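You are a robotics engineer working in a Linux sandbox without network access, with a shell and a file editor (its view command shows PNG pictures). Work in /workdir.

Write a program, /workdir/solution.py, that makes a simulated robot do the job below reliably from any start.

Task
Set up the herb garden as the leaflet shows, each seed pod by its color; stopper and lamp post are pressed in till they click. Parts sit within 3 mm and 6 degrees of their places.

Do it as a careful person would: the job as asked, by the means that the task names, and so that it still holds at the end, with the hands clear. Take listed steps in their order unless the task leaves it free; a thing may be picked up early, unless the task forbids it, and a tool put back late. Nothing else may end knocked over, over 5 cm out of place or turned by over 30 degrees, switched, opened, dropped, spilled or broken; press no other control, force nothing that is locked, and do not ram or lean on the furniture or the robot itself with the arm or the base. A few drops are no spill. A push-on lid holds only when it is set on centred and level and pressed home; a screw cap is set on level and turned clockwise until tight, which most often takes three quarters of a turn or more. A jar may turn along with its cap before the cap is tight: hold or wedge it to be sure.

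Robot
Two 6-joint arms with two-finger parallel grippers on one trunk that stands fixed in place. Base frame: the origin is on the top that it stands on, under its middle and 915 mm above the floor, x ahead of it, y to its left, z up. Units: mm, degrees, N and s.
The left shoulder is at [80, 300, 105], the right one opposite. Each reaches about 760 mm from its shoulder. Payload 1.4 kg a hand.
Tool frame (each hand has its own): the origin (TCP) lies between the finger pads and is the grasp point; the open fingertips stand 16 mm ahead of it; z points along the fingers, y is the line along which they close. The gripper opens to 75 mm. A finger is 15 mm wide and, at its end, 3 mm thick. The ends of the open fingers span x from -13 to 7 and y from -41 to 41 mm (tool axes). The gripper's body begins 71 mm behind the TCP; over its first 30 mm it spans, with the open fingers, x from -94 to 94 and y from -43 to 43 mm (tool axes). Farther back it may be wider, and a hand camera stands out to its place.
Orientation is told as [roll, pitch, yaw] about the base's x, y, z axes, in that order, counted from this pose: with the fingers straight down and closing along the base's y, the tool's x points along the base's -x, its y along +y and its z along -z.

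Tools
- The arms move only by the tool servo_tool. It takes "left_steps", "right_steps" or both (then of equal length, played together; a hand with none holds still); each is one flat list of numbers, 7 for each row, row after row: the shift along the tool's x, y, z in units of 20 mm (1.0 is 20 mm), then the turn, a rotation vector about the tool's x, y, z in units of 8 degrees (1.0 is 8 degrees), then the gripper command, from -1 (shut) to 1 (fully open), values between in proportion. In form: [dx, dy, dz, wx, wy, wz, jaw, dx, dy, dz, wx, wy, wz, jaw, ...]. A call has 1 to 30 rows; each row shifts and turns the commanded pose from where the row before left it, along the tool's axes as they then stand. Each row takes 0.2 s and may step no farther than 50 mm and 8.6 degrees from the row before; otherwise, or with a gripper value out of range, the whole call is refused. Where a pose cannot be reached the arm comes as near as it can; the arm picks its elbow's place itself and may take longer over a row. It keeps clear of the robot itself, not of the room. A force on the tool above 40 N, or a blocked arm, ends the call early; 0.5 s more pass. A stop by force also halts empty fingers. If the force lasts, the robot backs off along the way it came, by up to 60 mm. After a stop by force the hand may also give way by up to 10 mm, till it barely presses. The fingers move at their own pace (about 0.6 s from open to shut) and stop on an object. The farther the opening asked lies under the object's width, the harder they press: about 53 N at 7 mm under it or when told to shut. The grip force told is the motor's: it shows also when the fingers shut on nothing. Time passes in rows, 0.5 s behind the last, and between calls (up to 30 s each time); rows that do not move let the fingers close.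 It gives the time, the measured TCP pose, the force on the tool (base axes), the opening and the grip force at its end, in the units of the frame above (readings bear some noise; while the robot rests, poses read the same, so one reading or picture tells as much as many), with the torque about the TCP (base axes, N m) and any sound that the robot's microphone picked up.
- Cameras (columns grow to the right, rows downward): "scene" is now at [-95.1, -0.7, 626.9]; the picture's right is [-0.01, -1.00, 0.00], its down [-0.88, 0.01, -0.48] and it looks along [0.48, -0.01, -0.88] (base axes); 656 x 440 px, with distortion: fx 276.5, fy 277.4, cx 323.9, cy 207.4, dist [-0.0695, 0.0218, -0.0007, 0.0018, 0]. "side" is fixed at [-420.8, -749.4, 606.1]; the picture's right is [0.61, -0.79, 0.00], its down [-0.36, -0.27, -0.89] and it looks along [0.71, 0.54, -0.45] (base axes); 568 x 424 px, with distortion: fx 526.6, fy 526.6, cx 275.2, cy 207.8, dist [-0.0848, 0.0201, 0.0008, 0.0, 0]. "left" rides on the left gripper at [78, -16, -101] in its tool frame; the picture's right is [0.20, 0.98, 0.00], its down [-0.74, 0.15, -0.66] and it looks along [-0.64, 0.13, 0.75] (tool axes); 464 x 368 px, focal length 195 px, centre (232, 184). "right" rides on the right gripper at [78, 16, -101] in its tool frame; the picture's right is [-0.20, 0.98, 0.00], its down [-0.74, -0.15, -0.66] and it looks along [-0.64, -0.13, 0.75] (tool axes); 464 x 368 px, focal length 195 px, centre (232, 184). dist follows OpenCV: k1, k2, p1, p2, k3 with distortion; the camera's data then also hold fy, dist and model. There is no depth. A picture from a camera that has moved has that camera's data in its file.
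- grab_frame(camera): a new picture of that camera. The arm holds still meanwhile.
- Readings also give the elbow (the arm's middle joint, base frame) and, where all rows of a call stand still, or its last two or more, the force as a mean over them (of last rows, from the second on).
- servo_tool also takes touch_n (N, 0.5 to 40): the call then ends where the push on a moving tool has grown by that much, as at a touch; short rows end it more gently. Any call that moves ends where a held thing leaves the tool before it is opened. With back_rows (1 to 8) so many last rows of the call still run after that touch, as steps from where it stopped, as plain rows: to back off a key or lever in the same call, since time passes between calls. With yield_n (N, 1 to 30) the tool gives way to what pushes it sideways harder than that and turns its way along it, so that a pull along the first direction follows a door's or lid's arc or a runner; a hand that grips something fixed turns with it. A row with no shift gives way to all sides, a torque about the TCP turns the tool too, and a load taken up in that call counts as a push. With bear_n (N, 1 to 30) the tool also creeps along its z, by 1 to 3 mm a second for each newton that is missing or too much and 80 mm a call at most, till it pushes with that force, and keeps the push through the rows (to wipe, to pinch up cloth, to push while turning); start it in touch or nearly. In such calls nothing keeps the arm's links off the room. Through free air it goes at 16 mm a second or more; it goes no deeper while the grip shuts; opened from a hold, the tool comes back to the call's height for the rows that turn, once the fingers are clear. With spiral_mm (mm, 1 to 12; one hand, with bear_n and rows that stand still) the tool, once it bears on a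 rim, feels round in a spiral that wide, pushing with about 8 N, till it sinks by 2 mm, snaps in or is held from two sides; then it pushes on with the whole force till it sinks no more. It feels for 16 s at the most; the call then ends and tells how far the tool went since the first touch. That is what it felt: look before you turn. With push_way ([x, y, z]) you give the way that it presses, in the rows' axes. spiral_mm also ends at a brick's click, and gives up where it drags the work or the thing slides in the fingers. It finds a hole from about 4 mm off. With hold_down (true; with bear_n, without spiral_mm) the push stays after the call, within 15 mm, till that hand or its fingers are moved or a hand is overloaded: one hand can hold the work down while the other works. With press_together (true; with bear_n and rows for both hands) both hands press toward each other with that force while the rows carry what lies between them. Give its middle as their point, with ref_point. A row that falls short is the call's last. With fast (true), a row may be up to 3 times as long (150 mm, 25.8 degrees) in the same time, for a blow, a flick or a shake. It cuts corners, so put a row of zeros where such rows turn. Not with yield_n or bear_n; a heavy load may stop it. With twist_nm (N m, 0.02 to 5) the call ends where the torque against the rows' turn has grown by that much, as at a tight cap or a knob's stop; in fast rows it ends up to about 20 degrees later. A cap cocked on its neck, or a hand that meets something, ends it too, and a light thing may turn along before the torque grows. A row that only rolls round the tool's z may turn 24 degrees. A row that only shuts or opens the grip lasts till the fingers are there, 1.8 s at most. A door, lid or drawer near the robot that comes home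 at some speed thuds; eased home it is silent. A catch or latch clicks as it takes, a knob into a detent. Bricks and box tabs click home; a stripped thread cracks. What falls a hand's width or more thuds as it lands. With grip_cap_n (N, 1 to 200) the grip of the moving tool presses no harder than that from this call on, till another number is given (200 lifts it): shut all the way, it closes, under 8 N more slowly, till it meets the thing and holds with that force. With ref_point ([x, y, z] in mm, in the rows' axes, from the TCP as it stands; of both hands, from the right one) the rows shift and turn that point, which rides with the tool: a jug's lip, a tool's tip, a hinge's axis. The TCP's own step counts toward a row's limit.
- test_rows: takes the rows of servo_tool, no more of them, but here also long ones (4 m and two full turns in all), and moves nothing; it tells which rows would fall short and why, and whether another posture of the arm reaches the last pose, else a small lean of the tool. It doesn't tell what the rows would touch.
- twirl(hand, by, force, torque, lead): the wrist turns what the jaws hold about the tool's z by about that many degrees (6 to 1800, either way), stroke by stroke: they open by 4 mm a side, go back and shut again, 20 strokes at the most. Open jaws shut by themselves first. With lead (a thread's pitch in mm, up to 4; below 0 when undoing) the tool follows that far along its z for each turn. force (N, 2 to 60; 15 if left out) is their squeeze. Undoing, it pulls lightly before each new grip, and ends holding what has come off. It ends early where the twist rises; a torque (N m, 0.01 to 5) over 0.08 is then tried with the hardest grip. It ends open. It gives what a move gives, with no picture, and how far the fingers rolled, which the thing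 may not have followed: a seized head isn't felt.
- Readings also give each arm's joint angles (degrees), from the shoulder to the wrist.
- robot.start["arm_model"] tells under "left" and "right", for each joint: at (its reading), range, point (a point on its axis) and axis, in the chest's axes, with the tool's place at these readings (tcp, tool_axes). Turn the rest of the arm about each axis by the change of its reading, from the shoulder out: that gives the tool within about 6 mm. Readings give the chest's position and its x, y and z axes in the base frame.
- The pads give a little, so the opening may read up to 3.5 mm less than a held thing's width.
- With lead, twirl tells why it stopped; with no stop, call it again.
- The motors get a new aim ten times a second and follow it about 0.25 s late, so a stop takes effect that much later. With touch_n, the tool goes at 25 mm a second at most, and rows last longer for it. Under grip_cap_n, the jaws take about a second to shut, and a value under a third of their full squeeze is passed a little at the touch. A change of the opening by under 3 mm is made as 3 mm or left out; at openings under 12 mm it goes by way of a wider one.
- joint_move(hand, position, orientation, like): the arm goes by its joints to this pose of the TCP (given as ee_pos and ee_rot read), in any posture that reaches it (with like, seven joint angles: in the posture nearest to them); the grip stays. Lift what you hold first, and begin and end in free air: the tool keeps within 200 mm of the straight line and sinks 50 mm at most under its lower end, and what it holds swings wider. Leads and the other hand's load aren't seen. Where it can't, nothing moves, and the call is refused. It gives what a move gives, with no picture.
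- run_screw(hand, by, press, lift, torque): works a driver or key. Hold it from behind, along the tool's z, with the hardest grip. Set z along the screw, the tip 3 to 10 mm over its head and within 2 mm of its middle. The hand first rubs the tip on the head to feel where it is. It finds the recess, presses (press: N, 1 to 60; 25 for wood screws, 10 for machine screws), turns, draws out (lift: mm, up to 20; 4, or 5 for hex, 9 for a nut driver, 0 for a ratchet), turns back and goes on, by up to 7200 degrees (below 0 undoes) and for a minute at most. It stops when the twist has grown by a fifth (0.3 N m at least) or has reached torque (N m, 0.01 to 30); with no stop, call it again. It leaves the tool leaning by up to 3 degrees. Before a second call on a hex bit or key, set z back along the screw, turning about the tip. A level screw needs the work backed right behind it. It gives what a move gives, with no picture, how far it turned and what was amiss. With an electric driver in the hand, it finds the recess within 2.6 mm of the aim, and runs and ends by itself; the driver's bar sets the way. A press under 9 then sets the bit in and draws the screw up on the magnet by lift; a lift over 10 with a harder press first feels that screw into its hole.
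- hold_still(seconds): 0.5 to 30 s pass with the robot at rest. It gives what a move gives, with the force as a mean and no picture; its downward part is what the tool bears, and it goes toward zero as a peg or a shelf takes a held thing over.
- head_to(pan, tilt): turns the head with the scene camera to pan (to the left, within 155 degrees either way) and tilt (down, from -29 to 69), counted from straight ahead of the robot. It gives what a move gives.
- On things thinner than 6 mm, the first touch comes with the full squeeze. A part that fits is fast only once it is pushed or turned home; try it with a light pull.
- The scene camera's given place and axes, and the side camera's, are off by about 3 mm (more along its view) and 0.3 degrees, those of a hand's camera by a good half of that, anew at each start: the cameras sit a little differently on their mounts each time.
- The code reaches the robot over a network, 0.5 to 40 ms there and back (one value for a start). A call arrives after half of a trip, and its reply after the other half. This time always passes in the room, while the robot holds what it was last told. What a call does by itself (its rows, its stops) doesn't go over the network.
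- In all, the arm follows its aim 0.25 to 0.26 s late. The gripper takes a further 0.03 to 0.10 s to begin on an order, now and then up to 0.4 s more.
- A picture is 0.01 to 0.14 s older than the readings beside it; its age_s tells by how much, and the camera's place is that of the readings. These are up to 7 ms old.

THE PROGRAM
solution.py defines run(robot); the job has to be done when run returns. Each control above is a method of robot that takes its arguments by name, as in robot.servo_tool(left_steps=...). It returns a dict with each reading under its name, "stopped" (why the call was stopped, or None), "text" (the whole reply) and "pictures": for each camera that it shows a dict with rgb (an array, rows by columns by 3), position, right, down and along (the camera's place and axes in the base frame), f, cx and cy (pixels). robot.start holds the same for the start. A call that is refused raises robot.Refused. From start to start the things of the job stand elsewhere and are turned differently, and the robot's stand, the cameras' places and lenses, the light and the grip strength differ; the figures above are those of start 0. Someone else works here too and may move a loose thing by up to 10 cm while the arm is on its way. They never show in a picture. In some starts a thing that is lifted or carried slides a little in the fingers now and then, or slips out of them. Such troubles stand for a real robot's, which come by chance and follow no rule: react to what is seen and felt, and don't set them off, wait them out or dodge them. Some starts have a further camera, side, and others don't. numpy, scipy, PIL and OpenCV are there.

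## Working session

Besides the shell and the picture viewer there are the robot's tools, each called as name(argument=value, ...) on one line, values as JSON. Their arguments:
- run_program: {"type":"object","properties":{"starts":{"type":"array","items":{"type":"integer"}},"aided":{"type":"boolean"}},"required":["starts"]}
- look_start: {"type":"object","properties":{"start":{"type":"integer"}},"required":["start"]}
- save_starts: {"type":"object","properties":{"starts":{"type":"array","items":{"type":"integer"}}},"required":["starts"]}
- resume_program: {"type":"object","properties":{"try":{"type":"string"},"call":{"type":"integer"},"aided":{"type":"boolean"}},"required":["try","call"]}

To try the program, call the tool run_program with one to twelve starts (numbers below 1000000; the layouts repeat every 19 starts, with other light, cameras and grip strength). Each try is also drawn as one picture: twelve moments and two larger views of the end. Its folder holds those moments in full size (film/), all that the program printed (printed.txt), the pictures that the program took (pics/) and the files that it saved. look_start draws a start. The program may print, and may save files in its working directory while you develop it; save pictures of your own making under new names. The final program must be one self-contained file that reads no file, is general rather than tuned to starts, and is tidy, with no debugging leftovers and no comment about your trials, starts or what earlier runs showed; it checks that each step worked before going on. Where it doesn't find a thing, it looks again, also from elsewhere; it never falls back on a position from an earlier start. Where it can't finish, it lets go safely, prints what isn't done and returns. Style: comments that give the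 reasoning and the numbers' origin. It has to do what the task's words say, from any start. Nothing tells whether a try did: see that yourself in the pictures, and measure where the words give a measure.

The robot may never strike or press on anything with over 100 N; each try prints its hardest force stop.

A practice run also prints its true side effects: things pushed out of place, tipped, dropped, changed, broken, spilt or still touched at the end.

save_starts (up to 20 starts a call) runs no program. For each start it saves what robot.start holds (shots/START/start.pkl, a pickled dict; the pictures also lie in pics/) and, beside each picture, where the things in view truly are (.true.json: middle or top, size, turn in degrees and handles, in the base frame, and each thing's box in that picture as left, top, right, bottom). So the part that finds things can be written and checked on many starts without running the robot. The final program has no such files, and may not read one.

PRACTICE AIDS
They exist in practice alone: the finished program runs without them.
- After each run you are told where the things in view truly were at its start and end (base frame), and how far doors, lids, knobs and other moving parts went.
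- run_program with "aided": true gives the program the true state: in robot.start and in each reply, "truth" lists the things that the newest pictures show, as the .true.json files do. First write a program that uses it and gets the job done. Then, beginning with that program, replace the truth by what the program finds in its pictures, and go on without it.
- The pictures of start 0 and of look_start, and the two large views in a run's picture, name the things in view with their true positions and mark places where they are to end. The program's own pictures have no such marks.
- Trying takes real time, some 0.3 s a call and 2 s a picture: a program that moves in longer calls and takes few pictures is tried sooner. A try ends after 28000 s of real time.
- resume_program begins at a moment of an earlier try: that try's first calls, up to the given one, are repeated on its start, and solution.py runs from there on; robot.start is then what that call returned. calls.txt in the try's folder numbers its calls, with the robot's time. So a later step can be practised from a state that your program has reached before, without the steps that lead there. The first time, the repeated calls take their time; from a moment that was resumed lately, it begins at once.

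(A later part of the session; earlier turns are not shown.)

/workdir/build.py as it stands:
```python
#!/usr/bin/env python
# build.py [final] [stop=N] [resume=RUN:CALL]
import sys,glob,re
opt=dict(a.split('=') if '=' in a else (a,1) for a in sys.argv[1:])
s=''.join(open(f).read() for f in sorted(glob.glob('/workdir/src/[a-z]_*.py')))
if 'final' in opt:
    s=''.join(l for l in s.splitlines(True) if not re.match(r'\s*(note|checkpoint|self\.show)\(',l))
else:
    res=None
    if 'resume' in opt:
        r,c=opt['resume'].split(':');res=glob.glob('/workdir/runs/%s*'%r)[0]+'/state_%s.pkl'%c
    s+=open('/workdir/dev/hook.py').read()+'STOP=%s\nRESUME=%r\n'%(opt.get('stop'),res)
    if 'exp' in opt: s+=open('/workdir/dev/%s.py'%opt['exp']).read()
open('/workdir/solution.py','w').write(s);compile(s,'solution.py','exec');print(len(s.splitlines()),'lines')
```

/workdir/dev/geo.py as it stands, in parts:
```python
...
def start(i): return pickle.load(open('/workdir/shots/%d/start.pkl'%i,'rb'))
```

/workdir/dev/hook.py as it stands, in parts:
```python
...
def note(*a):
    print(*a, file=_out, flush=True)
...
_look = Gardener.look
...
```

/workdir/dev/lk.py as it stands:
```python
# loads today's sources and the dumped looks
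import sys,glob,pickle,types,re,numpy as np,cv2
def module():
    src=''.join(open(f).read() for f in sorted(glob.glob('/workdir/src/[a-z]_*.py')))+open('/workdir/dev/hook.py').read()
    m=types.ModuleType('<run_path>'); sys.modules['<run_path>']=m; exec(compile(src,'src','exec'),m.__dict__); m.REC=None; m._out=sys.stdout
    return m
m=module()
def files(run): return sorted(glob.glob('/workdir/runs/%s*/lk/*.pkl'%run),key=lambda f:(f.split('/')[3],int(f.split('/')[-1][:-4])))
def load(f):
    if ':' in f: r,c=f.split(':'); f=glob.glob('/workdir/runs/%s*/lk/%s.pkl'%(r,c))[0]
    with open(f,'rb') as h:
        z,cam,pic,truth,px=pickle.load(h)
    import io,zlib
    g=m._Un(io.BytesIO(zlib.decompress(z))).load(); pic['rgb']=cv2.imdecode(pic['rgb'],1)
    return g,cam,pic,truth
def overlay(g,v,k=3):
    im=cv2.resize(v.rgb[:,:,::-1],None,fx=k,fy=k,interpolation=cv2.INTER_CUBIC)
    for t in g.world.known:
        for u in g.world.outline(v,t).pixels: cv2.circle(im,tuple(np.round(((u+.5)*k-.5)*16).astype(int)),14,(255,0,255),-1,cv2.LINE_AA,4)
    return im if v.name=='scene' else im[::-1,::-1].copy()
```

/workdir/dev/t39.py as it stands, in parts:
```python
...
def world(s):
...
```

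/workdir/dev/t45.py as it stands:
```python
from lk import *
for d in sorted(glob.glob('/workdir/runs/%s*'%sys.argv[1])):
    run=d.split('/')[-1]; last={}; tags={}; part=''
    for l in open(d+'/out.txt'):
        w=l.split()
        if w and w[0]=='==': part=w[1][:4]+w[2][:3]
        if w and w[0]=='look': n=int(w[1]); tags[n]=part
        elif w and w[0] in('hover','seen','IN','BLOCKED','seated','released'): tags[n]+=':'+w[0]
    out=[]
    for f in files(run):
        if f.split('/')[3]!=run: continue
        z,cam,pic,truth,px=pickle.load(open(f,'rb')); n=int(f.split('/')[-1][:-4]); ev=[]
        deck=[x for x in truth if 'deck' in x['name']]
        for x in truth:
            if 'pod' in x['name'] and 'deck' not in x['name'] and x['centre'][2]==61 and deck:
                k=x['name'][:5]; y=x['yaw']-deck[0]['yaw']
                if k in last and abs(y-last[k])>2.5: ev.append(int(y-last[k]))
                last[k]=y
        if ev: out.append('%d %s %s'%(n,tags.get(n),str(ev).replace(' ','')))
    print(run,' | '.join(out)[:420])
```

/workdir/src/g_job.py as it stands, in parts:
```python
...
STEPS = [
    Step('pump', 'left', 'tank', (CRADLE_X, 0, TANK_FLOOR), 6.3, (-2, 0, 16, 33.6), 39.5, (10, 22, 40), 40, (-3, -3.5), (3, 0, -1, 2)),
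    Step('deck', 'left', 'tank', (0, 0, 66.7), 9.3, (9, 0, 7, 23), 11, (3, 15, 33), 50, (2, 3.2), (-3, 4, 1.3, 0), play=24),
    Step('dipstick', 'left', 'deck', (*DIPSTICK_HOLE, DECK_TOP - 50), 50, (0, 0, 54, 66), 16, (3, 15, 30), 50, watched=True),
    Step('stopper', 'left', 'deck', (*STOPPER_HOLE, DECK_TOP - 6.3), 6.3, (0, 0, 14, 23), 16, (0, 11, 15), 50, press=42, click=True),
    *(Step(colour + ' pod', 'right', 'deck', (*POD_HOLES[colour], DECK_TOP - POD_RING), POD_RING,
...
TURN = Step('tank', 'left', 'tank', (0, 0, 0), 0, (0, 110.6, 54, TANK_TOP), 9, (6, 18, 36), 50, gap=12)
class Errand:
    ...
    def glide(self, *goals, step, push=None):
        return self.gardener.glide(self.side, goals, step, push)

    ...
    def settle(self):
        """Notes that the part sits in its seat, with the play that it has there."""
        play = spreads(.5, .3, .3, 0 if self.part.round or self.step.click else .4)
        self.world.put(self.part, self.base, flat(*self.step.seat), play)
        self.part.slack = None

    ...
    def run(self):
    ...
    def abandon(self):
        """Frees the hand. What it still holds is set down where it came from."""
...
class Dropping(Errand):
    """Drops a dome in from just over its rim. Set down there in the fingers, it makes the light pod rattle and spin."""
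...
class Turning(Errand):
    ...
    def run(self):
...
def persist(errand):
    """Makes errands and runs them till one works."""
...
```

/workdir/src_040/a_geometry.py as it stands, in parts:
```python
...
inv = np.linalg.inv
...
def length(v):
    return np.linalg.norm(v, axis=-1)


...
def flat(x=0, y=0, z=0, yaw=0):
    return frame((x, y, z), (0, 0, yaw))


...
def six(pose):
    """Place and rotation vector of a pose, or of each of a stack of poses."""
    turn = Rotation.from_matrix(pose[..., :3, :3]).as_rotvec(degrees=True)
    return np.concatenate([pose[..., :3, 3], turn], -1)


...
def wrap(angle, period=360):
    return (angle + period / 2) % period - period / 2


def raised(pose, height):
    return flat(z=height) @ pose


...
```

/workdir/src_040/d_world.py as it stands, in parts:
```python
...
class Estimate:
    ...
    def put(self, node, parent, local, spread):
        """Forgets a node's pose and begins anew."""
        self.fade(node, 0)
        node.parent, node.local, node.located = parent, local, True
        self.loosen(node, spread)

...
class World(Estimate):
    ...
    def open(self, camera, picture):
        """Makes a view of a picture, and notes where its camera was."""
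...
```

View /workdir/v/a.png

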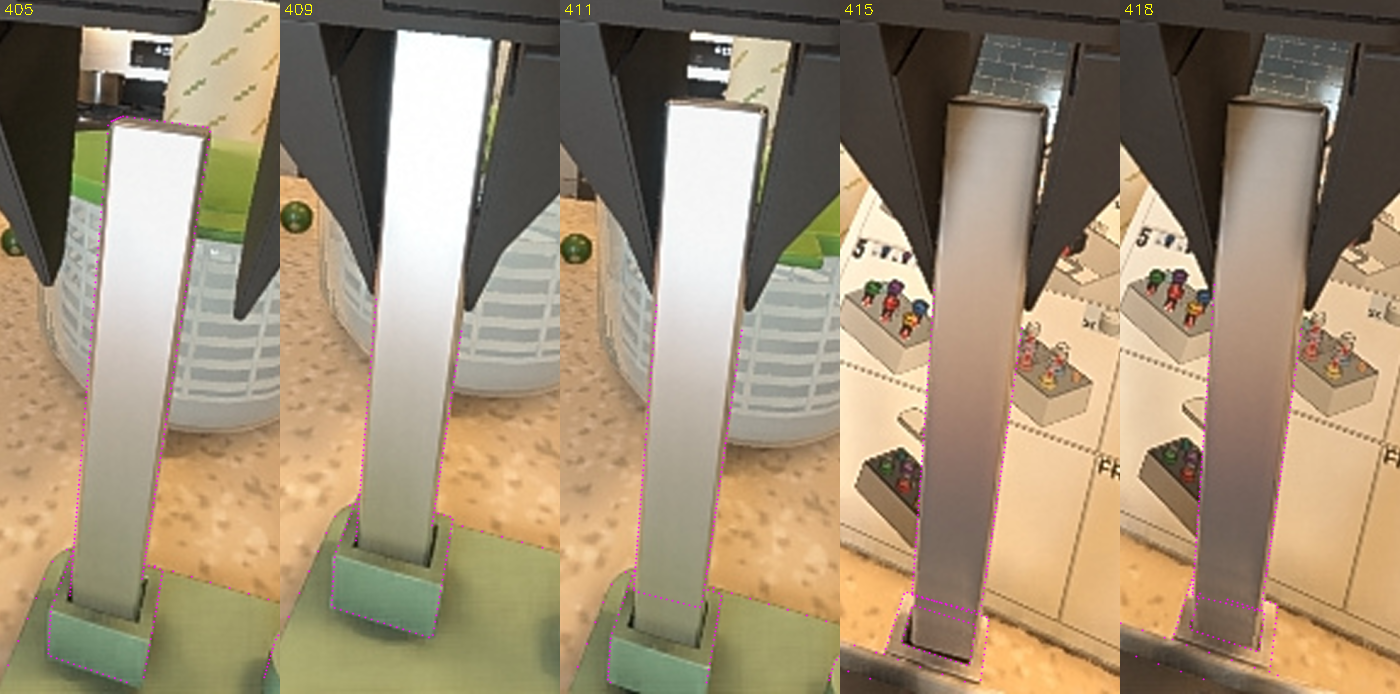

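```bash
cd /workdir; ls runs | sed 's/_.*//' | uniq -c | tail -16 | tr '\n' ' '; echo; for r in 030 031 032 033 034 035 036 037; do python dev/sum.py $r | python -c "
import sys,re
n=0
for l in sys.stdin:
    h,ev=l.split('|',1); n+=1
    e=[x.strip() for x in ev.split(';') if 'dome' in x and 'spot' not in x and ' w-' not in x]
    if e: print(h.split()[0],h.split()[-1],'; '.join(e)[:170])
print('$r',n,'runs')
"; done; cd dev; python t45.py 037; python t45.py 038 | cut -c1-200
```

```text
      1 026       4 027      10 028       1 029      12 030       4 031       2 032       2 033      12 034      12 035       1 036      12 037      12 038       1 039       1 040      12 041 
030_start4 hood dome-purple!it does not go in; dome-purple x7; dome-green x2; dome-yellow x3
030_start10 hood dome-purple x2
030_start11 hood dome-purple x2
030_start14 hood dome-purple x3; dome-green x2
030_start20 hood dome-purple x5; dome-blue x5; dome-green x4
030_start24 hood dome-purple rock; dome-purple!it does not go in; dome-purple x7; dome-red!it does not go in; dome-red x7
030 12 runs
031 4 runs
032 2 runs
033 2 runs
034_start3 hood dome-yellow x2
034_start14 hood dome-green x2
034_start43 hood dome-purple x2
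034_start44 hood dome-purple UNSEEN
034_start45 dome-red dome-blue x2; dome-red UNSEEN*3; dome-red!it does not sit right; dome-red!the dome cannot be found; dome-red!the dome cannot be found; dome-red!the dome cannot be found; 
034_start53 hood dome-purple x2; dome-green rock
034 12 runs
035_start3 dome-blue dome-purple!it does not go in; dome-purple x9; dome-blue UNSEEN*2; dome-blue!it does not sit right; dome-blue "stopped in row 3 (right hand): the held thing left the tool
035_start44 dome-blue dome-purple UNSEEN; dome-purple!it does not sit right; dome-purple x2; dome-blue!it does not sit right; dome-blue "stopped in row 3 (right hand): the held thing left the 
035_start45 dome-purple dome-purple!it does not go in*3; dome-purple!it does not go in; dome-purple!it does not go in; dome-purple x25
035_start100 dome-green dome-purple x2; dome-blue x2; dome-green UNSEEN; dome-green!it does not sit right; dome-green UNSEEN; dome-green!it does not sit right; dome-green!the dome cannot be foun
035_start101 dome-blue dome-purple!it does not go in; dome-purple "the right forearm leant on something, up to 28 N"; dome-purple x8; dome-blue!it does not sit right; dome-blue!it does not sit 
035_start102 dome-purple dome-purple UNSEEN*3; dome-purple!it does not sit right; dome-purple!the dome cannot be found; dome-purple!the dome cannot be found; dome-purple!the dome cannot be found;
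035_start103 dome-purple dome-purple!it has slid in the fingers; dome-purple!it does not sit right; dome-purple!it does not sit right; dome-purple!it does not sit right; dome-purple!it does not s
035_start104 dome-blue dome-purple!it does not sit right; dome-purple x3; dome-blue!it does not sit right; dome-blue!it does not sit right; dome-blue!it does not sit right; dome-blue!it does no
035_start105 dome-purple dome-purple!it does not sit right; dome-purple!the dome cannot be found; dome-purple!the dome cannot be found; dome-purple!the dome cannot be found; dome-purple!the dome 
035_start106 dome-purple dome-purple UNSEEN; dome-purple!it does not sit right; dome-purple UNSEEN*3; dome-purple!it does not sit right; dome-purple!the dome cannot be found; dome-purple!the dome
035_start107 dome-blue dome-purple x2; dome-blue UNSEEN; dome-blue!it does not sit right; dome-blue!it does not sit right; dome-blue!it does not sit right; dome-blue UNSEEN; dome-blue!it does n
035_start108 dome-purple dome-purple!it does not sit right; dome-purple!it has slid in the fingers; dome-purple UNSEEN; dome-purple!it does not sit right; dome-purple!the dome cannot be found; do
035 12 runs
036 1 runs
037_start20 hood dome-red x3
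037_start45 hood dome-purple!it does not sit right; dome-purple!it has to be stood upright f; dome-purple x2; dome-red!it does not sit right; dome-red!it has to be stood upright f; dome-r
037_start111 hood dome-green!it does not sit right; dome-green!it has to be stood upright f; dome-green x2
037_start112 hood dome-blue!it does not sit right; dome-blue!it has to be stood upright f; dome-blue x2; dome-red!it does not sit right; dome-red!it has to be stood upright f; dome-red x2
037_start114 hood dome-purple!it does not sit right; dome-purple!it has to be stood upright f; dome-purple x3; dome-blue!it does not sit right; dome-blue!it has to be stood upright f; dome
037_start115 dome-yellow dome-purple UNSEEN; dome-purple!it does not sit right; dome-purple!it has to be stood upright f; dome-purple!the dome cannot be found; dome-purple x2; dome-green x2; dome
037_start116 hood dome-red!it does not sit right; dome-red!it has to be stood upright f; dome-red x2
037 12 runs
037_start109 450 domegre [18,5]
037_start110 
037_start111 
037_start112 
037_start113 
037_start114 579 hoodpos [-6]
037_start115 386 domepur [-7]
037_start116 405 domered [-3]
037_start117 
037_start20 200 bluepod:released [-3] | 520 hoodpos [-21,-9,-8,-9,9]
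037_start44 
037_start45 
038_start118 
038_start119 371 domeblu [23,-14,7,22]
038_start120 
038_start121 397 domepur [-5,-26,13,3]
038_start122 
038_start123 425 domeblu [-8,-18,-6] | 427 domeblu [-7,-17,4,7]
038_start124 
038_start125 
038_start126 
038_start127 441 domeyel [4]
038_start128 
038_start129 646 posttan [-4]
```

```bash
cd /workdir; cat > dev/x11.py <<'E'

# drop statistics: lift a seated dome a little and let it go, many times
import json as _js
def cycles(e, count, log):
    g, arm, part = e.gardener, e.arm, e.part; rng = np.random.default_rng(len(g.done) + int(REC.start['left_ee_pos'][0]))
    name = {'green': 'basil', 'red': 'chili', 'yellow': 'dill', 'purple': 'thyme', 'blue': 'mint'}[e.base.name.split()[0]]
    def state():
        _look(g, 'right'); t = REC.last['truth']
        pods = {x['name'].split()[0]: x for x in t if 'seed' in x['name']}
        d = min((x for x in t if 'dome' in x['name']), key=lambda x: length(np.array(x['centre'][:2]) - pods[name]['centre'][:2]))
        return {k: x['yaw'] for k, x in pods.items()}, (np.array(d['centre']) - pods[name]['centre']).tolist(), d['tilt'], d['yaw']
    grip = flat(yaw=e.spin) @ e.grip
    last = state()
    for i in range(count):
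        h, squeeze = VARIANTS[rng.integers(len(VARIANTS))]
        e.settle()
        for _ in range(3):
            if length((e.hand - e.seat @ grip)[:3, 3]) > 1.5: e.glide(e.seat @ grip, step=3)
        arm.grip(0, grip_cap_n=squeeze); w = arm.width
        h0 = e.hand; nose = inv(h0) @ e.seat
        aside = rng.normal(size=2).clip(-2, 2) * .5
        e.glide(raised(h0, 12), flat(*aside, max(h, 8)) @ h0, step=3)
        for _ in range(3):
            off = six(inv(e.seat) @ e.hand @ nose)
            if off[2] > h + 1: e.glide(flat(*aside * (h > 7), h) @ h0, step=1.5)
        off = six(inv(e.seat) @ e.hand @ nose); f = arm.force
        part.located = False
        arm.grip(e.opening)
        now = state()
        print(_js.dumps(dict(pod=name, i=i, h=h, sq=squeeze, w=w, off=off.round(1).tolist(), f=f.tolist(), d=now[1], tilt=now[2], dyaw=wrap(now[3] - last[3]),
              spin=[wrap(now[0][k] - last[0][k]) for k in now[0] if k in last[0]], own=wrap(now[0][name] - last[0][name]), n=REC.n)), file=log, flush=True)
        last = now
        if length(now[1][:2]) > 4 or now[2] > 5: break
    e.settle(); e.glide(raised(e.hand, 30), step=4)
def work(g):
    log = open('cycles.txt', 'w')
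    for step in STEPS:
        note('==', step.part, step.base)
        if step.part == 'deck': persist(functools.partial(Turning, g, TURN))
        if step.part == 'post': return
        if step.part != 'dome': persist(functools.partial(Errand, g, step)); continue
        e = Dropping(g, step)
        try: e.run(); cycles(e, COUNT, log)
        except Trouble as t:
            note('!! TROUBLE', t); e.abandon(); g.world.put(e.part, e.base, np.eye(4), np.zeros(6)); e.settle()
VARIANTS = [(h, s) for h in (2, 6, 9.5) for s in (8, 25)]
COUNT = 50
E
python build.py exp=x11
```

```text
1901 lines
```

run_program(starts=[200,209,210,119,203,45], aided=true)

```text
start 200: the program ran to its end; ended at 644 s after 277 calls; force stops 0; side effects: none; picture: runs/042_start200/film.png
truly, at the start (base frame, mm): herb garden tank middle [306.0, 53.0, 38.0], turned -91.0 degrees; water pump middle [383.0, 239.0, 32.0], turned -90.0 degrees; pod deck middle [269.0, 339.0, 21.0], turned -90.0 degrees; basil seed pod middle [254.0, -431.0, 33.0], turned -85.0 degrees; clear dome middle [305.0, -306.0, 23.0], turned -85.0 degrees; chili seed pod middle [265.0, -550.0, 33.0], turned -85.0 degrees; clear dome middle [311.0, -365.0, 23.0], turned -85.0 degrees; dill seed pod middle [243.0, -311.0, 33.0], turned -85.0 degrees; clear dome middle [316.0, -425.0, 23.0], turned -85.0 degrees; thyme seed pod middle [248.0, -371.0, 33.0], turned -85.0 degrees; clear dome middle [322.0, -485.0, 23.0], turned -85.0 degrees; mint seed pod middle [259.0, -491.0, 33.0], turned -85.0 degrees; clear dome middle [327.0, -545.0, 23.0], turned -85.0 degrees; orange dipstick middle [383.0, 379.0, 42.0], turned -90.0 degrees; grow lamp hood middle [423.0, -415.0, 26.0], turned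 -85.0 degrees; teal filler stopper middle [383.0, 314.0, 21.0], turned -90.0 degrees
truly, at the end (base frame, mm): herb garden tank middle [294.0, 49.0, 38.0], turned -81.0 degrees; water pump middle [311.0, 52.0, 31.0], turned -82.0 degrees; pod deck middle [281.0, 48.0, 78.0], turned -81.0 degrees; basil seed pod middle [254.0, -431.0, 33.0], turned -85.0 degrees; clear dome middle [305.0, -306.0, 23.0], turned -85.0 degrees; chili seed pod middle [265.0, -550.0, 33.0], turned -85.0 degrees; clear dome middle [311.0, -361.0, 23.0], turned -83.0 degrees; dill seed pod middle [243.0, -311.0, 33.0], turned -85.0 degrees; clear dome middle [318.0, -428.0, 23.0], turned -87.0 degrees; thyme seed pod middle [310.0, -390.0, 26.0], turned -96.0 degrees; clear dome middle [322.0, -485.0, 23.0], turned -85.0 degrees; mint seed pod middle [259.0, -491.0, 33.0], turned -85.0 degrees; clear dome middle [327.0, -545.0, 23.0], turned -85.0 degrees; orange dipstick middle [338.0, -33.0, 54.0], turned -141.0 degrees; grow lamp hood middle [423.0, -415.0, 26.0], turned -85.0 degrees; teal filler stopper middle [310.0, 142.0, 76.0], turned 144.0 degrees
Trouble with the purple pod: the fingers missed it
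Trouble with the purple pod: the purple pod cannot be found
Trouble with the purple pod: the purple pod cannot be found
Trouble with the purple pod: the purple pod cannot be found
Trouble with the purple pod: the purple pod cannot be found
Trouble with the purple pod: the purple pod cannot be found
Trouble with the purple pod: the purple pod cannot be found
Stopped, as seven attempts failed. Not done: purple pod, blue pod, green pod, red pod, yellow pod, dome, dome, dome, dome, dome, post, hood.
calls 277 real 1459 cpu 140

start 209: the program ran to its end; ended at 2123 s after 1678 calls; force stops 0; side effects: none; picture: runs/042_start209/film.png
truly, at the start (base frame, mm): herb garden tank middle [320.0, 60.0, 38.0], turned -88.0 degrees; water pump middle [352.0, 261.0, 32.0], turned -96.0 degrees; pod deck middle [248.0, 371.0, 21.0], turned -96.0 degrees; basil seed pod middle [262.0, -426.0, 33.0], turned -87.0 degrees; clear dome middle [319.0, -303.0, 23.0], turned -87.0 degrees; chili seed pod middle [268.0, -546.0, 33.0], turned -87.0 degrees; clear dome middle [322.0, -363.0, 23.0], turned -87.0 degrees; dill seed pod middle [256.0, -307.0, 33.0], turned -87.0 degrees; clear dome middle [325.0, -423.0, 23.0], turned -87.0 degrees; thyme seed pod middle [259.0, -366.0, 33.0], turned -87.0 degrees; clear dome middle [328.0, -483.0, 23.0], turned -87.0 degrees; mint seed pod middle [265.0, -486.0, 33.0], turned -87.0 degrees; clear dome middle [331.0, -543.0, 23.0], turned -87.0 degrees; orange dipstick middle [366.0, 400.0, 42.0], turned -96.0 degrees; grow lamp hood middle [432.0, -418.0, 26.0], turned -87.0 degrees; teal filler stopper middle [359.0, 335.0, 21.0], turned -96.0 degrees
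truly, at the end (base frame, mm): herb garden tank middle [315.0, 58.0, 38.0], turned -75.0 degrees; water pump middle [332.0, 63.0, 31.0], turned -74.0 degrees; pod deck middle [304.0, 54.0, 78.0], turned -75.0 degrees; basil seed pod middle [257.0, 114.0, 61.0], turned -77.0 degrees; clear dome middle [317.0, 106.0, 90.0], turned -70.0 degrees; chili seed pod middle [275.0, 46.0, 61.0], turned -86.0 degrees; clear dome middle [341.0, 18.0, 90.0], turned -30.0 degrees; dill seed pod middle [293.0, -21.0, 61.0], turned -68.0 degrees; clear dome middle [325.0, -423.0, 23.0], turned -87.0 degrees; thyme seed pod middle [318.0, 105.0, 61.0], turned -83.0 degrees; clear dome middle [328.0, -483.0, 23.0], turned -87.0 degrees; mint seed pod middle [340.0, 18.0, 61.0], turned -55.0 degrees; clear dome middle [331.0, -543.0, 23.0], turned -87.0 degrees; orange dipstick middle [369.0, -19.0, 54.0], turned -138.0 degrees; grow lamp hood middle [432.0, -418.0, 26.0], turned -87.0 degrees; teal filler stopper middle [324.0, 151.0, 76.0], turned -120.0 degrees
found no way there; nothing moved
The right arm goes on from where it is: it found no way there; nothing moved
The left arm goes on from where it is: it found no way there; nothing moved
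The left arm goes on from where it is: it found no way there; nothing moved
The right arm goes on from where it is: it found no way there; nothing moved
The left arm goes on from where it is: it found no way there; nothing moved
The left arm goes on from where it is: it found no way there; nothing moved
The right arm goes on from where it is: it found no way there; nothing moved
The left arm goes on from where it is: it found no way there; nothing moved
The right arm goes on from where it is: it found no way there; nothing moved
The left arm goes on from where it is: it found no way there; nothing moved
The right arm goes on from where it is: it found no way there; nothing moved
The left arm goes on from where it is: it found no way there; nothing moved
The right arm goes on from where it is: it found no way there; nothing moved
The right arm goes on from where it is: it found no way there; nothing moved
The left arm goes on from where it is: it found no way there; nothing moved
The left arm goes on from where it is: it found no way there; nothing moved
The left arm goes on from where it is: it found no way there; nothing moved
The right arm goes on from where it is: it found no way there; nothing moved
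The right arm goes on from where it is: it found no way there; nothing moved
The left arm goes on from where it is: it found no way there; nothing moved
The left arm goes on from where it is: it found no way there; nothing moved
The left arm goes on from where it is: it found no way there; nothing moved
The right arm goes on from where it is: it found no way there; nothing moved
The right arm goes on from where it is: it found no way there; nothing moved
The left arm goes on from where it is: it found no way there; nothing moved
The left arm goes on from where it is: it found no way there; nothing moved
The left arm goes on from where it is: it found no way there; nothing moved
The right arm goes on from where it is: it found no way there; nothing moved
The right arm goes on from where it is: it found no way there; nothing moved
The left arm goes on from where it is: it found no way there; nothing moved
The left arm goes on from where it is: it found no way there; nothing moved
The left hand stays where it is, as the arm was stopped on its way.
calls 1678 real 5556 cpu 226

start 210: the program ran to its end; ended at 2201 s after 1378 calls; force stops 0; side effects: none; picture: runs/042_start210/film.png
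truly, at the start (base frame, mm): herb garden tank middle [315.0, 49.0, 38.0], turned -92.0 degrees; water pump middle [379.0, 249.0, 32.0], turned -89.0 degrees; pod deck middle [263.0, 347.0, 21.0], turned -89.0 degrees; basil seed pod middle [250.0, -423.0, 33.0], turned -93.0 degrees; clear dome middle [319.0, -306.0, 23.0], turned -93.0 degrees; chili seed pod middle [243.0, -543.0, 33.0], turned -93.0 degrees; clear dome middle [315.0, -366.0, 23.0], turned -93.0 degrees; dill seed pod middle [256.0, -303.0, 33.0], turned -93.0 degrees; clear dome middle [312.0, -426.0, 23.0], turned -93.0 degrees; thyme seed pod middle [253.0, -363.0, 33.0], turned -93.0 degrees; clear dome middle [309.0, -486.0, 23.0], turned -93.0 degrees; mint seed pod middle [246.0, -483.0, 33.0], turned -93.0 degrees; clear dome middle [306.0, -546.0, 23.0], turned -93.0 degrees; orange dipstick middle [376.0, 389.0, 42.0], turned -89.0 degrees; grow lamp hood middle [420.0, -432.0, 26.0], turned -93.0 degrees; teal filler stopper middle [378.0, 324.0, 21.0], turned -89.0 degrees
truly, at the end (base frame, mm): herb garden tank middle [305.0, 46.0, 38.0], turned -83.0 degrees; water pump middle [322.0, 49.0, 31.0], turned -83.0 degrees; pod deck middle [292.0, 45.0, 78.0], turned -83.0 degrees; basil seed pod middle [253.0, 111.0, 61.0], turned -103.0 degrees; clear dome middle [312.0, 92.0, 90.0], turned -39.0 degrees; chili seed pod middle [263.0, 41.0, 61.0], turned -96.0 degrees; clear dome middle [323.0, 3.0, 90.0], turned -16.0 degrees; dill seed pod middle [271.0, -27.0, 61.0], turned -76.0 degrees; clear dome middle [254.0, 111.0, 94.0], turned 23.0 degrees; thyme seed pod middle [312.0, 93.0, 61.0], turned -85.0 degrees; clear dome middle [263.0, 41.0, 94.0], turned -2.0 degrees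; mint seed pod middle [323.0, 3.0, 61.0], turned -75.0 degrees; clear dome middle [270.0, -27.0, 95.0], turned 11.0 degrees; orange dipstick middle [348.0, -36.0, 54.0], turned 174.0 degrees; grow lamp hood middle [420.0, -432.0, 26.0], turned -93.0 degrees; teal filler stopper middle [325.0, 138.0, 76.0], turned 143.0 degrees
calls 1378 real 6194 cpu 248

start 119: the program ran to its end; ended at 3033 s after 1938 calls; force stops 0; side effects: none; picture: runs/042_start119/film.png
truly, at the start (base frame, mm): herb garden tank middle [307.0, 27.0, 38.0], turned -109.0 degrees; water pump middle [378.0, 258.0, 32.0], turned -88.0 degrees; pod deck middle [260.0, 354.0, 21.0], turned -88.0 degrees; basil seed pod middle [238.0, -413.0, 33.0], turned -91.0 degrees; clear dome middle [304.0, -295.0, 23.0], turned -91.0 degrees; chili seed pod middle [236.0, -533.0, 33.0], turned -91.0 degrees; clear dome middle [303.0, -355.0, 23.0], turned -91.0 degrees; dill seed pod middle [241.0, -293.0, 33.0], turned -91.0 degrees; clear dome middle [301.0, -415.0, 23.0], turned -91.0 degrees; thyme seed pod middle [240.0, -353.0, 33.0], turned -91.0 degrees; clear dome middle [300.0, -475.0, 23.0], turned -91.0 degrees; mint seed pod middle [237.0, -473.0, 33.0], turned -91.0 degrees; clear dome middle [299.0, -534.0, 23.0], turned -91.0 degrees; orange dipstick middle [373.0, 398.0, 42.0], turned -88.0 degrees; grow lamp hood middle [409.0, -417.0, 26.0], turned -91.0 degrees; teal filler stopper middle [375.0, 333.0, 21.0], turned -88.0 degrees
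truly, at the end (base frame, mm): herb garden tank middle [298.0, 26.0, 38.0], turned -87.0 degrees; water pump middle [315.0, 27.0, 31.0], turned -87.0 degrees; pod deck middle [285.0, 25.0, 78.0], turned -87.0 degrees; basil seed pod middle [251.0, 93.0, 61.0], turned -123.0 degrees; clear dome middle [309.0, 71.0, 90.0], turned -21.0 degrees; chili seed pod middle [255.0, 23.0, 61.0], turned -66.0 degrees; clear dome middle [314.0, -18.0, 90.0], turned -36.0 degrees; dill seed pod middle [259.0, -46.0, 61.0], turned -138.0 degrees; clear dome middle [251.0, 92.0, 90.0], turned -35.0 degrees; thyme seed pod middle [309.0, 71.0, 61.0], turned -96.0 degrees; clear dome middle [288.0, -472.0, 23.0], turned -138.0 degrees; mint seed pod middle [314.0, -18.0, 61.0], turned -67.0 degrees; clear dome middle [259.0, -47.0, 94.0], turned 12.0 degrees; orange dipstick middle [333.0, -60.0, 54.0], turned 161.0 degrees; grow lamp hood middle [409.0, -417.0, 26.0], turned -91.0 degrees; teal filler stopper middle [325.0, 115.0, 76.0], turned 167.0 degrees
calls 1938 real 8608 cpu 304

start 203: the program ran to its end; ended at 2855 s after 1826 calls; force stops 0; side effects: none; picture: runs/042_start203/film.png
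truly, at the start (base frame, mm): herb garden tank middle [258.0, 47.0, 38.0], turned -95.0 degrees; water pump middle [373.0, 260.0, 32.0], turned -95.0 degrees; pod deck middle [268.0, 368.0, 21.0], turned -95.0 degrees; basil seed pod middle [263.0, -414.0, 33.0], turned -93.0 degrees; clear dome middle [333.0, -298.0, 23.0], turned -93.0 degrees; chili seed pod middle [256.0, -534.0, 33.0], turned -93.0 degrees; clear dome middle [329.0, -358.0, 23.0], turned -93.0 degrees; dill seed pod middle [270.0, -294.0, 33.0], turned -93.0 degrees; clear dome middle [325.0, -418.0, 23.0], turned -93.0 degrees; thyme seed pod middle [266.0, -354.0, 33.0], turned -93.0 degrees; clear dome middle [322.0, -478.0, 23.0], turned -93.0 degrees; mint seed pod middle [259.0, -474.0, 33.0], turned -93.0 degrees; clear dome middle [318.0, -538.0, 23.0], turned -93.0 degrees; orange dipstick middle [385.0, 399.0, 42.0], turned -95.0 degrees; grow lamp hood middle [433.0, -424.0, 26.0], turned -93.0 degrees; teal filler stopper middle [379.0, 334.0, 21.0], turned -95.0 degrees
truly, at the end (base frame, mm): herb garden tank middle [250.0, 45.0, 38.0], turned -80.0 degrees; water pump middle [266.0, 48.0, 31.0], turned -80.0 degrees; pod deck middle [237.0, 43.0, 78.0], turned -80.0 degrees; basil seed pod middle [196.0, 106.0, 61.0], turned -88.0 degrees; clear dome middle [254.0, 92.0, 90.0], turned -25.0 degrees; chili seed pod middle [207.0, 38.0, 61.0], turned -63.0 degrees; clear dome middle [270.0, 3.0, 90.0], turned -32.0 degrees; dill seed pod middle [219.0, -32.0, 61.0], turned -103.0 degrees; clear dome middle [196.0, 106.0, 90.0], turned -12.0 degrees; thyme seed pod middle [255.0, 92.0, 61.0], turned -81.0 degrees; clear dome middle [207.0, 39.0, 94.0], turned 10.0 degrees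; mint seed pod middle [270.0, 3.0, 61.0], turned -72.0 degrees; clear dome middle [219.0, -32.0, 90.0], turned 15.0 degrees; orange dipstick middle [296.0, -36.0, 54.0], turned -123.0 degrees; grow lamp hood middle [433.0, -424.0, 26.0], turned -93.0 degrees; teal filler stopper middle [265.0, 137.0, 76.0], turned 145.0 degrees
calls 1826 real 7865 cpu 302

start 45: the program ran to its end; ended at 2437 s after 1506 calls; force stops 0; side effects: none; picture: runs/042_start45/film.png
truly, at the start (base frame, mm): herb garden tank middle [335.0, 35.0, 38.0], turned -92.0 degrees; water pump middle [352.0, 241.0, 32.0], turned -98.0 degrees; pod deck middle [253.0, 356.0, 21.0], turned -98.0 degrees; basil seed pod middle [231.0, -418.0, 33.0], turned -92.0 degrees; clear dome middle [298.0, -300.0, 23.0], turned -92.0 degrees; chili seed pod middle [226.0, -537.0, 33.0], turned -92.0 degrees; clear dome middle [296.0, -360.0, 23.0], turned -92.0 degrees; dill seed pod middle [235.0, -298.0, 33.0], turned -92.0 degrees; clear dome middle [294.0, -420.0, 23.0], turned -92.0 degrees; thyme seed pod middle [233.0, -358.0, 33.0], turned -92.0 degrees; clear dome middle [291.0, -480.0, 23.0], turned -92.0 degrees; mint seed pod middle [228.0, -477.0, 33.0], turned -92.0 degrees; clear dome middle [289.0, -540.0, 23.0], turned -92.0 degrees; orange dipstick middle [372.0, 379.0, 42.0], turned -98.0 degrees; grow lamp hood middle [401.0, -424.0, 26.0], turned -92.0 degrees; teal filler stopper middle [363.0, 315.0, 21.0], turned -98.0 degrees
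truly, at the end (base frame, mm): herb garden tank middle [329.0, 34.0, 38.0], turned -85.0 degrees; water pump middle [346.0, 35.0, 31.0], turned -85.0 degrees; pod deck middle [316.0, 32.0, 78.0], turned -85.0 degrees; basil seed pod middle [280.0, 100.0, 61.0], turned -92.0 degrees; clear dome middle [339.0, 80.0, 90.0], turned -52.0 degrees; chili seed pod middle [285.0, 29.0, 61.0], turned -139.0 degrees; clear dome middle [346.0, -10.0, 90.0], turned -16.0 degrees; dill seed pod middle [292.0, -39.0, 61.0], turned -73.0 degrees; clear dome middle [313.0, -433.0, 23.0], turned -104.0 degrees; thyme seed pod middle [338.0, 80.0, 61.0], turned -123.0 degrees; clear dome middle [288.0, 34.0, 95.0], turned -22.0 degrees; mint seed pod middle [345.0, -10.0, 61.0], turned -7.0 degrees; clear dome middle [294.0, -549.0, 23.0], turned -105.0 degrees; orange dipstick middle [367.0, -52.0, 54.0], turned -168.0 degrees; grow lamp hood middle [401.0, -424.0, 26.0], turned -92.0 degrees; teal filler stopper middle [352.0, 124.0, 76.0], turned -129.0 degrees
calls 1506 real 6613 cpu 259
```

```bash
cd /workdir; cat > dev/t63.py <<'E'
import json,glob,sys,numpy as np
R=[dict(json.loads(l),run=f.split('/')[-2][9:]) for f in glob.glob('/workdir/runs/%s*/cycles.txt'%sys.argv[1]) for l in open(f)]
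for r in R:
    r['lost']=np.hypot(*r['d'][:2])>4 and r['tilt']>60 or np.hypot(*r['d'][:2])>10
    r['lean']=not r['lost'] and (r['tilt']>5 or np.hypot(*r['d'][:2])>4)
    r['big']=max(map(abs,r['spin']))
def row(name,S):
    if S: print(name,'n',len(S),'lost',sum(r['lost'] for r in S),'lean',sum(r['lean'] for r in S),'spin>2.5: %d >10: %d'%(sum(r['big']>2.5 for r in S),sum(r['big']>10 for r in S)),'z %.1f'%np.mean([r['off'][2] for r in S]),'w %.1f'%np.mean([r['w'] for r in S]))
for k in sorted({(r['h'],r['sq']) for r in R}): row(k,[r for r in R if (r['h'],r['sq'])==k])
for a,b in ((-9,0),(0,1.5),(1.5,3),(3,5),(5,7),(7,9),(9,20)): row('z %s..%s'%(a,b),[r for r in R if a<=r['off'][2]<b])
for k in sorted({r['run'] for r in R}): row(k,[r for r in R if r['run']==k])
for r in R:
    if r['lost'] or r['lean'] or r['big']>10: print(r['run'],r['pod'],r['i'],r['h'],r['sq'],r['w'],r['off'][:3],'d',r['d'],'t',r['tilt'],'spin',[int(s) for s in r['spin']],r['n'])
E
python dev/t63.py 042; python dev/sum.py 042 | cut -c1-420
```

```text
(2, 8) n 101 lost 0 lean 2 spin>2.5: 13 >10: 5 z 1.6 w 26.7
(2, 25) n 148 lost 0 lean 0 spin>2.5: 15 >10: 3 z 1.7 w 25.9
(6, 8) n 128 lost 0 lean 1 spin>2.5: 20 >10: 4 z 5.3 w 26.7
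(6, 25) n 96 lost 0 lean 1 spin>2.5: 7 >10: 2 z 5.4 w 27.2
(9.5, 8) n 91 lost 1 lean 0 spin>2.5: 6 >10: 1 z 8.2 w 27.6
(9.5, 25) n 118 lost 0 lean 2 spin>2.5: 7 >10: 1 z 8.1 w 26.1
z -9..0 n 24 lost 0 lean 0 spin>2.5: 3 >10: 2 z -0.5 w 17.1
z 0..1.5 n 99 lost 0 lean 0 spin>2.5: 11 >10: 3 z 0.7 w 22.6
z 1.5..3 n 130 lost 0 lean 0 spin>2.5: 16 >10: 4 z 2.2 w 28.1
z 3..5 n 69 lost 0 lean 0 spin>2.5: 11 >10: 3 z 4.0 w 26.7
z 5..7 n 184 lost 0 lean 3 spin>2.5: 16 >10: 2 z 6.0 w 27.9
z 7..9 n 81 lost 1 lean 1 spin>2.5: 5 >10: 1 z 8.0 w 28.3
z 9..20 n 95 lost 0 lean 2 spin>2.5: 6 >10: 1 z 9.7 w 27.2
119 n 176 lost 0 lean 1 spin>2.5: 17 >10: 4 z 5.0 w 28.8
203 n 166 lost 0 lean 1 spin>2.5: 14 >10: 5 z 5.3 w 28.8
209 n 100 lost 0 lean 0 spin>2.5: 9 >10: 2 z 3.1 w 14.5
210 n 112 lost 0 lean 4 spin>2.5: 12 >10: 2 z 5.0 w 28.4
45 n 128 lost 1 lean 0 spin>2.5: 16 >10: 3 z 5.2 w 28.8
45 thyme 34 6 8 28.7 [-0.9, 0.2, 4.4] d [1.0, 1.0, 29.0] t 0 spin [0, 0, 0, -13, 0] 610
45 thyme 43 2 8 28.7 [-0.4, -0.4, 0.7] d [0.0, -1.0, 29.0] t 0 spin [-7, -32, 7, -12, 40] 679
45 thyme 48 2 25 28.5 [0.1, 0.1, -0.4] d [-1.0, 0.0, 29.0] t 0 spin [0, -23, 0, 4, 42] 720
45 chili 27 9.5 8 28.9 [-0.1, -0.2, 8.3] d [3.0, 5.0, 34.0] t 66 spin [0, 1, 0, 0, 0] 1486
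203 thyme 15 6 25 28.8 [1.1, 0.3, 7.1] d [-1.0, 0.0, 33.0] t 19 spin [0, 0, 0, 0, 0] 443
203 mint 20 9.5 25 28.5 [-1.4, -1.5, 7.1] d [0.0, 0.0, 29.0] t 0 spin [-1, 0, -13, -1, 2] 645
203 mint 37 9.5 8 29.1 [-0.3, -0.0, 9.8] d [0.0, 0.0, 29.0] t 0 spin [-1, 22, -14, -1, -4] 782
203 basil 9 2 25 28.2 [0.2, -0.0, 0.6] d [1.0, 1.0, 29.0] t 0 spin [-11, 0, 1, 0, -2] 997
203 basil 40 2 25 28.5 [-0.1, -0.1, 1.6] d [1.0, 0.0, 29.0] t 0 spin [17, 0, 0, -1, 0] 1272
203 dill 36 6 25 28.8 [0.2, 1.3, 4.9] d [0.0, 0.0, 29.0] t 0 spin [0, 0, -12, 0, 0] 1713
210 thyme 11 2 8 29.0 [-0.5, 0.5, 2.5] d [0.0, 0.0, 29.0] t 0 spin [-25, -19, 8, 8, 23] 407
210 thyme 32 9.5 25 28.3 [-3.7, 1.8, 9.7] d [1.0, -1.0, 33.0] t 18 spin [0, 0, 0, 0, 0] 584
210 basil 1 6 8 28.7 [-1.5, 2.1, 6.7] d [-1.0, 1.0, 34.0] t 20 spin [1, 0, 0, 0, 0] 1060
210 chili 13 6 8 29.0 [-0.5, -0.6, 4.3] d [0.0, 1.0, 29.0] t 0 spin [0, 11, 0, 0, 0] 1216
210 chili 25 2 8 29.0 [-1.1, 3.2, 6.1] d [0.0, 0.0, 33.0] t 20 spin [0, -1, 0, 0, 0] 1325
210 dill 0 9.5 25 28.3 [-4.4, 4.6, 9.4] d [-1.0, 1.0, 34.0] t 24 spin [0, 0, 0, 0, 0] 1371
209 thyme 2 2 8 29.0 [-0.9, 1.0, -0.3] d [0.0, 1.0, 29.0] t 0 spin [0, -1, 0, -12, -1] 355
209 thyme 44 2 8 29.0 [-0.2, 0.1, 1.3] d [-1.0, 0.0, 29.0] t 0 spin [-1, -3, 0, -5, 31] 739
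119 thyme 13 2 8 29.2 [0.5, 0.6, 2.3] d [0.0, 1.0, 29.0] t 0 spin [-17, 6, -16, 2, 3] 430
119 thyme 14 6 8 29.2 [-0.8, -1.2, 6.8] d [0.0, 1.0, 29.0] t 0 spin [-6, 30, -36, 9, 18] 436
119 basil 1 6 8 28.6 [-2.1, -1.2, 1.9] d [1.0, 0.0, 29.0] t 0 spin [-11, 0, 0, 0, 0] 1228
119 basil 30 6 25 28.4 [-0.4, -0.6, 5.5] d [-1.0, 0.0, 29.0] t 0 spin [4, -14, 0, 0, 0] 1481
119 dill 25 2 8 29.2 [-1.3, 2.8, 5.8] d [0.0, -1.0, 33.0] t 19 spin [0, 0, -1, 0, 0] 1931
042_start45 last: post | dome-green!the fingers missed it; dome-red x2; dome-yellow!the fingers missed it
042_start119 last: post | dome-red!the fingers missed it
042_start200 last: purple | purple w-purple; purple!the fingers missed it; purple spot-purple*7; purple!the purple pod cannot be fou; purple spot-purple*7; purple!the purple pod cannot be fou; purple spot-purple*7; purple!the purple pod cannot be fou; purple spot-purple*7; purple!the purple pod cannot be fou; purple spot-purple*7; purple!the purple pod cannot be fou; purple spot-purple*7; purple!the purple pod cannot
042_start203 last: post | dome-red!it does not sit right
042_start209 last: post | green x2; dome-purple "stopped in row 3 (right hand): the held thing left the tool;"; dome-blue "right hand out of reach, approached as far as the arm can: r"*174; dome-green "left hand out of reach, approached as far as the arm can: ro"; dome-green!the arm was stopped on its w; dome-green "right hand out of reach, approached as far as the arm can: r"; dome-red "left hand out of reach, appro
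042_start210 last: post | dome-yellow spot-dome*2
```

```bash
cd /workdir; for d in runs/039* runs/040*; do echo $d; cut -c1-260 $d/printed.txt; done; sed -n '372,378p' runs/041_start200/calls.txt | cut -c1-420
```

```text
runs/039_start119
start [308.1 -22.3 117.7] w 28.6 [('pod ', [286.0, 26.0, 78.0], 0, -88.0), ('clea', [312.0, -19.0, 99.0], 0, -28.0), ('mint', [313.0, -18.0, 61.0], 0, -88.0)] [-88.0, -88.0, -88.0, -89.0, -88.0]
[ 4.7  1.9 -4.5 -0.7  0.2  0. ]
relaxed [307.6 -21.9 118.1] w 28.6 [('pod ', [286.0, 26.0, 78.0], 0, -88.0), ('clea', [312.0, -19.0, 99.0], 0, -28.0), ('mint', [313.0, -18.0, 61.0], 0, -88.0)] [-88.0, -88.0, -88.0, -89.0, -88.0]
opened [307.4 -22.1 118.1] w 41.6 [('pod ', [286.0, 27.0, 78.0], 0, -88.0), ('clea', [314.0, -18.0, 90.0], 0, -21.0), ('mint', [314.0, -17.0, 61.0], 0, -92.0)] [-96.0, -110.0, -92.0, -82.0, -92.0]
   glide [ 0.8  0.1 -0.1  0.   0.2  0. ] [-3.8 -4.8 -3. ]
raised [307.  -23.1 150. ] w 41.6 [('pod ', [286.0, 27.0, 78.0], 0, -88.0), ('clea', [314.0, -18.0, 90.0], 0, -21.0), ('mint', [314.0, -17.0, 61.0], 0, -92.0)] [-96.0, -110.0, -92.0, -82.0, -92.0]
runs/040_start119
relaxed [307.5 -22.  118.1] w 28.6 [('pod ', [286.0, 26.0, 78.0], 0, -88.0), ('clea', [312.0, -19.0, 99.0], 0, -28.0), ('mint', [313.0, -18.0, 61.0], 0, -88.0)] [-88.0, -88.0, -88.0, -89.0, -88.0]
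   glide [ 0.3 -0.   0.9  0.   0.   0. ] [-0.4 -1.  -1.8]
up [307.6 -22.1 118.2] w 28.6 [('pod ', [286.0, 26.0, 78.0], 0, -88.0), ('clea', [312.0, -19.0, 99.0], 0, -28.0), ('mint', [313.0, -18.0, 61.0], 0, -88.0)] [-88.0, -88.0, -88.0, -89.0, -88.0]
   glide [ 1.4 -0.   0.4  0.   0.3  0. ] [-1.3 -1.8 -2.8]
up [306.7 -22.9 118.4] w 28.6 [('pod ', [286.0, 26.0, 78.0], 0, -88.0), ('clea', [312.0, -20.0, 99.0], 0, -28.0), ('mint', [313.0, -18.0, 61.0], 0, -88.0)] [-88.0, -88.0, -88.0, -89.0, -88.0]
   glide [ 0.8 -0.   0.3  0.   0.2  0. ] [-1.5 -1.8 -2.6]
up [306.4 -23.5 118.9] w 28.6 [('pod ', [286.0, 26.0, 78.0], 0, -88.0), ('clea', [311.0, -21.0, 100.0], 0, -28.0), ('mint', [313.0, -18.0, 61.0], 0, -88.0)] [-88.0, -88.0, -88.0, -89.0, -88.0]
opened [306.2 -23.5 118.9] w 41.6 [('pod ', [286.0, 26.0, 78.0], 0, -88.0), ('clea', [318.0, -12.0, 95.0], 48, -33.0), ('mint', [313.0, -18.0, 61.0], 0, -88.0)] [-88.0, -88.0, -88.0, -89.0, -88.0]
still [306.2 -23.5 118.9] w 41.6 [('pod ', [286.0, 26.0, 78.0], 0, -88.0), ('clea', [318.0, -12.0, 95.0], 48, -33.0), ('mint', [313.0, -18.0, 61.0], 0, -88.0)] [-88.0, -88.0, -88.0, -89.0, -88.0]
372 728.7 s servo_tool
373 728.7 s grab_frame
374 730.6 s servo_tool
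375 732.0 s servo_tool
376 734.7 s servo_tool
377 734.8 s grab_frame
378 740.7 s servo_tool
```

```bash
cd /workdir; awk '/== purple pod/{p=1} p' runs/042_start200/out.txt | head -16 | cut -c1-170; echo; grep -n -m1 -B14 -A8 "out of reach" runs/042_start209/out.txt | cut -c1-330
```

```text
== purple pod deck
   travel left [289.9 299.9 300. ] room 18 at 120 [-3.   2.4 -1.6 -0.4 -0.8 -0.1]
   plan cost 1.3 lean 18 back 0 turn 15 spin 0
   travel right [ 243.9 -373.2  118.2] room 18 at 0 [ 0.5 -0.4 -0.6  0.3 -0.4  0.1]
   look 150 right  | all 0.71
   glide [ 1.2 -0.2  1.3 -0.   0.1 -0.1] [0.6 1.4 2. ]
      weigh purple pod -0.37 -> 0.46
   look 152 right  | all 0.70
   glide [-6.2 -8.7 -2.7  2.  -1.2 -0.3] [-1.8  1.4 -0.4]
   glide [ 2.1 -0.3  0.5 -0.   0.8  0.1] [-0.9 -0.6  1.7]
   glide [-0.8 -0.5 -0.1 -0.2  0.1  0. ] [ 1.9 -1.4  0.4]
   width 0.0
!! TROUBLE the fingers missed it
   glide [ 1.5  1.3  0.6 -0.4  0.4  0.1] [ 0.  -0.1 -2.5]
   plan cost 1.3 lean 18 back 0 turn 15 spin 0
   travel right [ 270.6 -388.5  118. ] room 18 at 120 [ 0.5  0.3  0.6 -0.2  0.2  0. ]

664-   glide [ 0.2 -0.1 -0.5 -0.  -0.3 -0.1] [4.9 5.2 2.1]
665-   glide [-0.7 -0.   2.5  0.   0.1 -0.1] [-4.7 -5.2 -2.8]
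666-   look 807 right dome 0.63 | all 0.63
667-   hangs [ 0.6 -0.7  8.5 -0.2 -0.  -0. ] [-4.7 -5.2 -2.8] TRUE [342.0, 18.0] z85 t0 y60
668-   glide [-0.   0.1  0.2 -0.  -0.  -0. ] [-5.  -5.8 -3.4]
669-   look 811 right  | all 0.60
670-   poll right upright 0.60 leaning 0.57 tilt 0
671-   polled [ 0.  0.  0.  0. -0. -0.] [-5.  -5.8 -3.4] TRUE [341.0, 18.0] z76 t0 y60
672-   travel right [ 290. -300.  300.] room 18 at 0 [-2.9  1.6 -2.5 -0.3 -0.7 -0.2]
673-   watch cost 7.5 room 34 range 144
674-   travel left [354.9   0.3 155.3] room 18 at 0 [ 0.1 -1.6  1.5  0.2  0.  -0.1]
675-   look 814 left  | all 0.61
676-   poll left upright 0.63 leaning 0.44 tilt 0
677-   polled [ 0.  0.  0. -0.  0.  0.] [1.4 1.5 2.9] TRUE [341.0, 18.0] z76 t0 y60
678:      text: right hand out of reach, approached as far as the arm can: row 1 (row 1: the arm would meet the other arm; short by 4.0 mm and 0.0 degrees)
679-   glide [ 65.6 -68.1 -88.3   9.1  -4.8  13. ] [ -3.3 -11.3  -0.5]
680-      text: right hand out of reach, approached as far as the arm can: row 1 (row 1: the arm would meet the other arm; short by 10.0 mm and 1.0 degrees)
681-   glide [ 65.5 -66.5 -88.1   9.   -4.8  12.6] [ -4.1 -10.9  -0.1]
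682-      text: right hand out of reach, approached as far as the arm can: row 1 (row 1: the arm would meet the other arm; short by 11.0 mm and 2.0 degrees)
683-   glide [ 65.5 -66.4 -88.    9.   -4.8  12.6] [ -3.4 -12.2  -1.1]
684-      text: right hand out of reach, approached as far as the arm can: row 1 (row 1: the arm would meet the other arm; short by 11.0 mm and 2.0 degrees)
685-   glide [ 2.   0.7  7.8 -0.  -0.  -0.1] [-3.7 -7.3 -1.4]
686-      text: right hand out of reach, approached as far as the arm can: row 1 (row 1: the arm would meet the other arm; short by 5.0 mm and 1.0 degrees)
```

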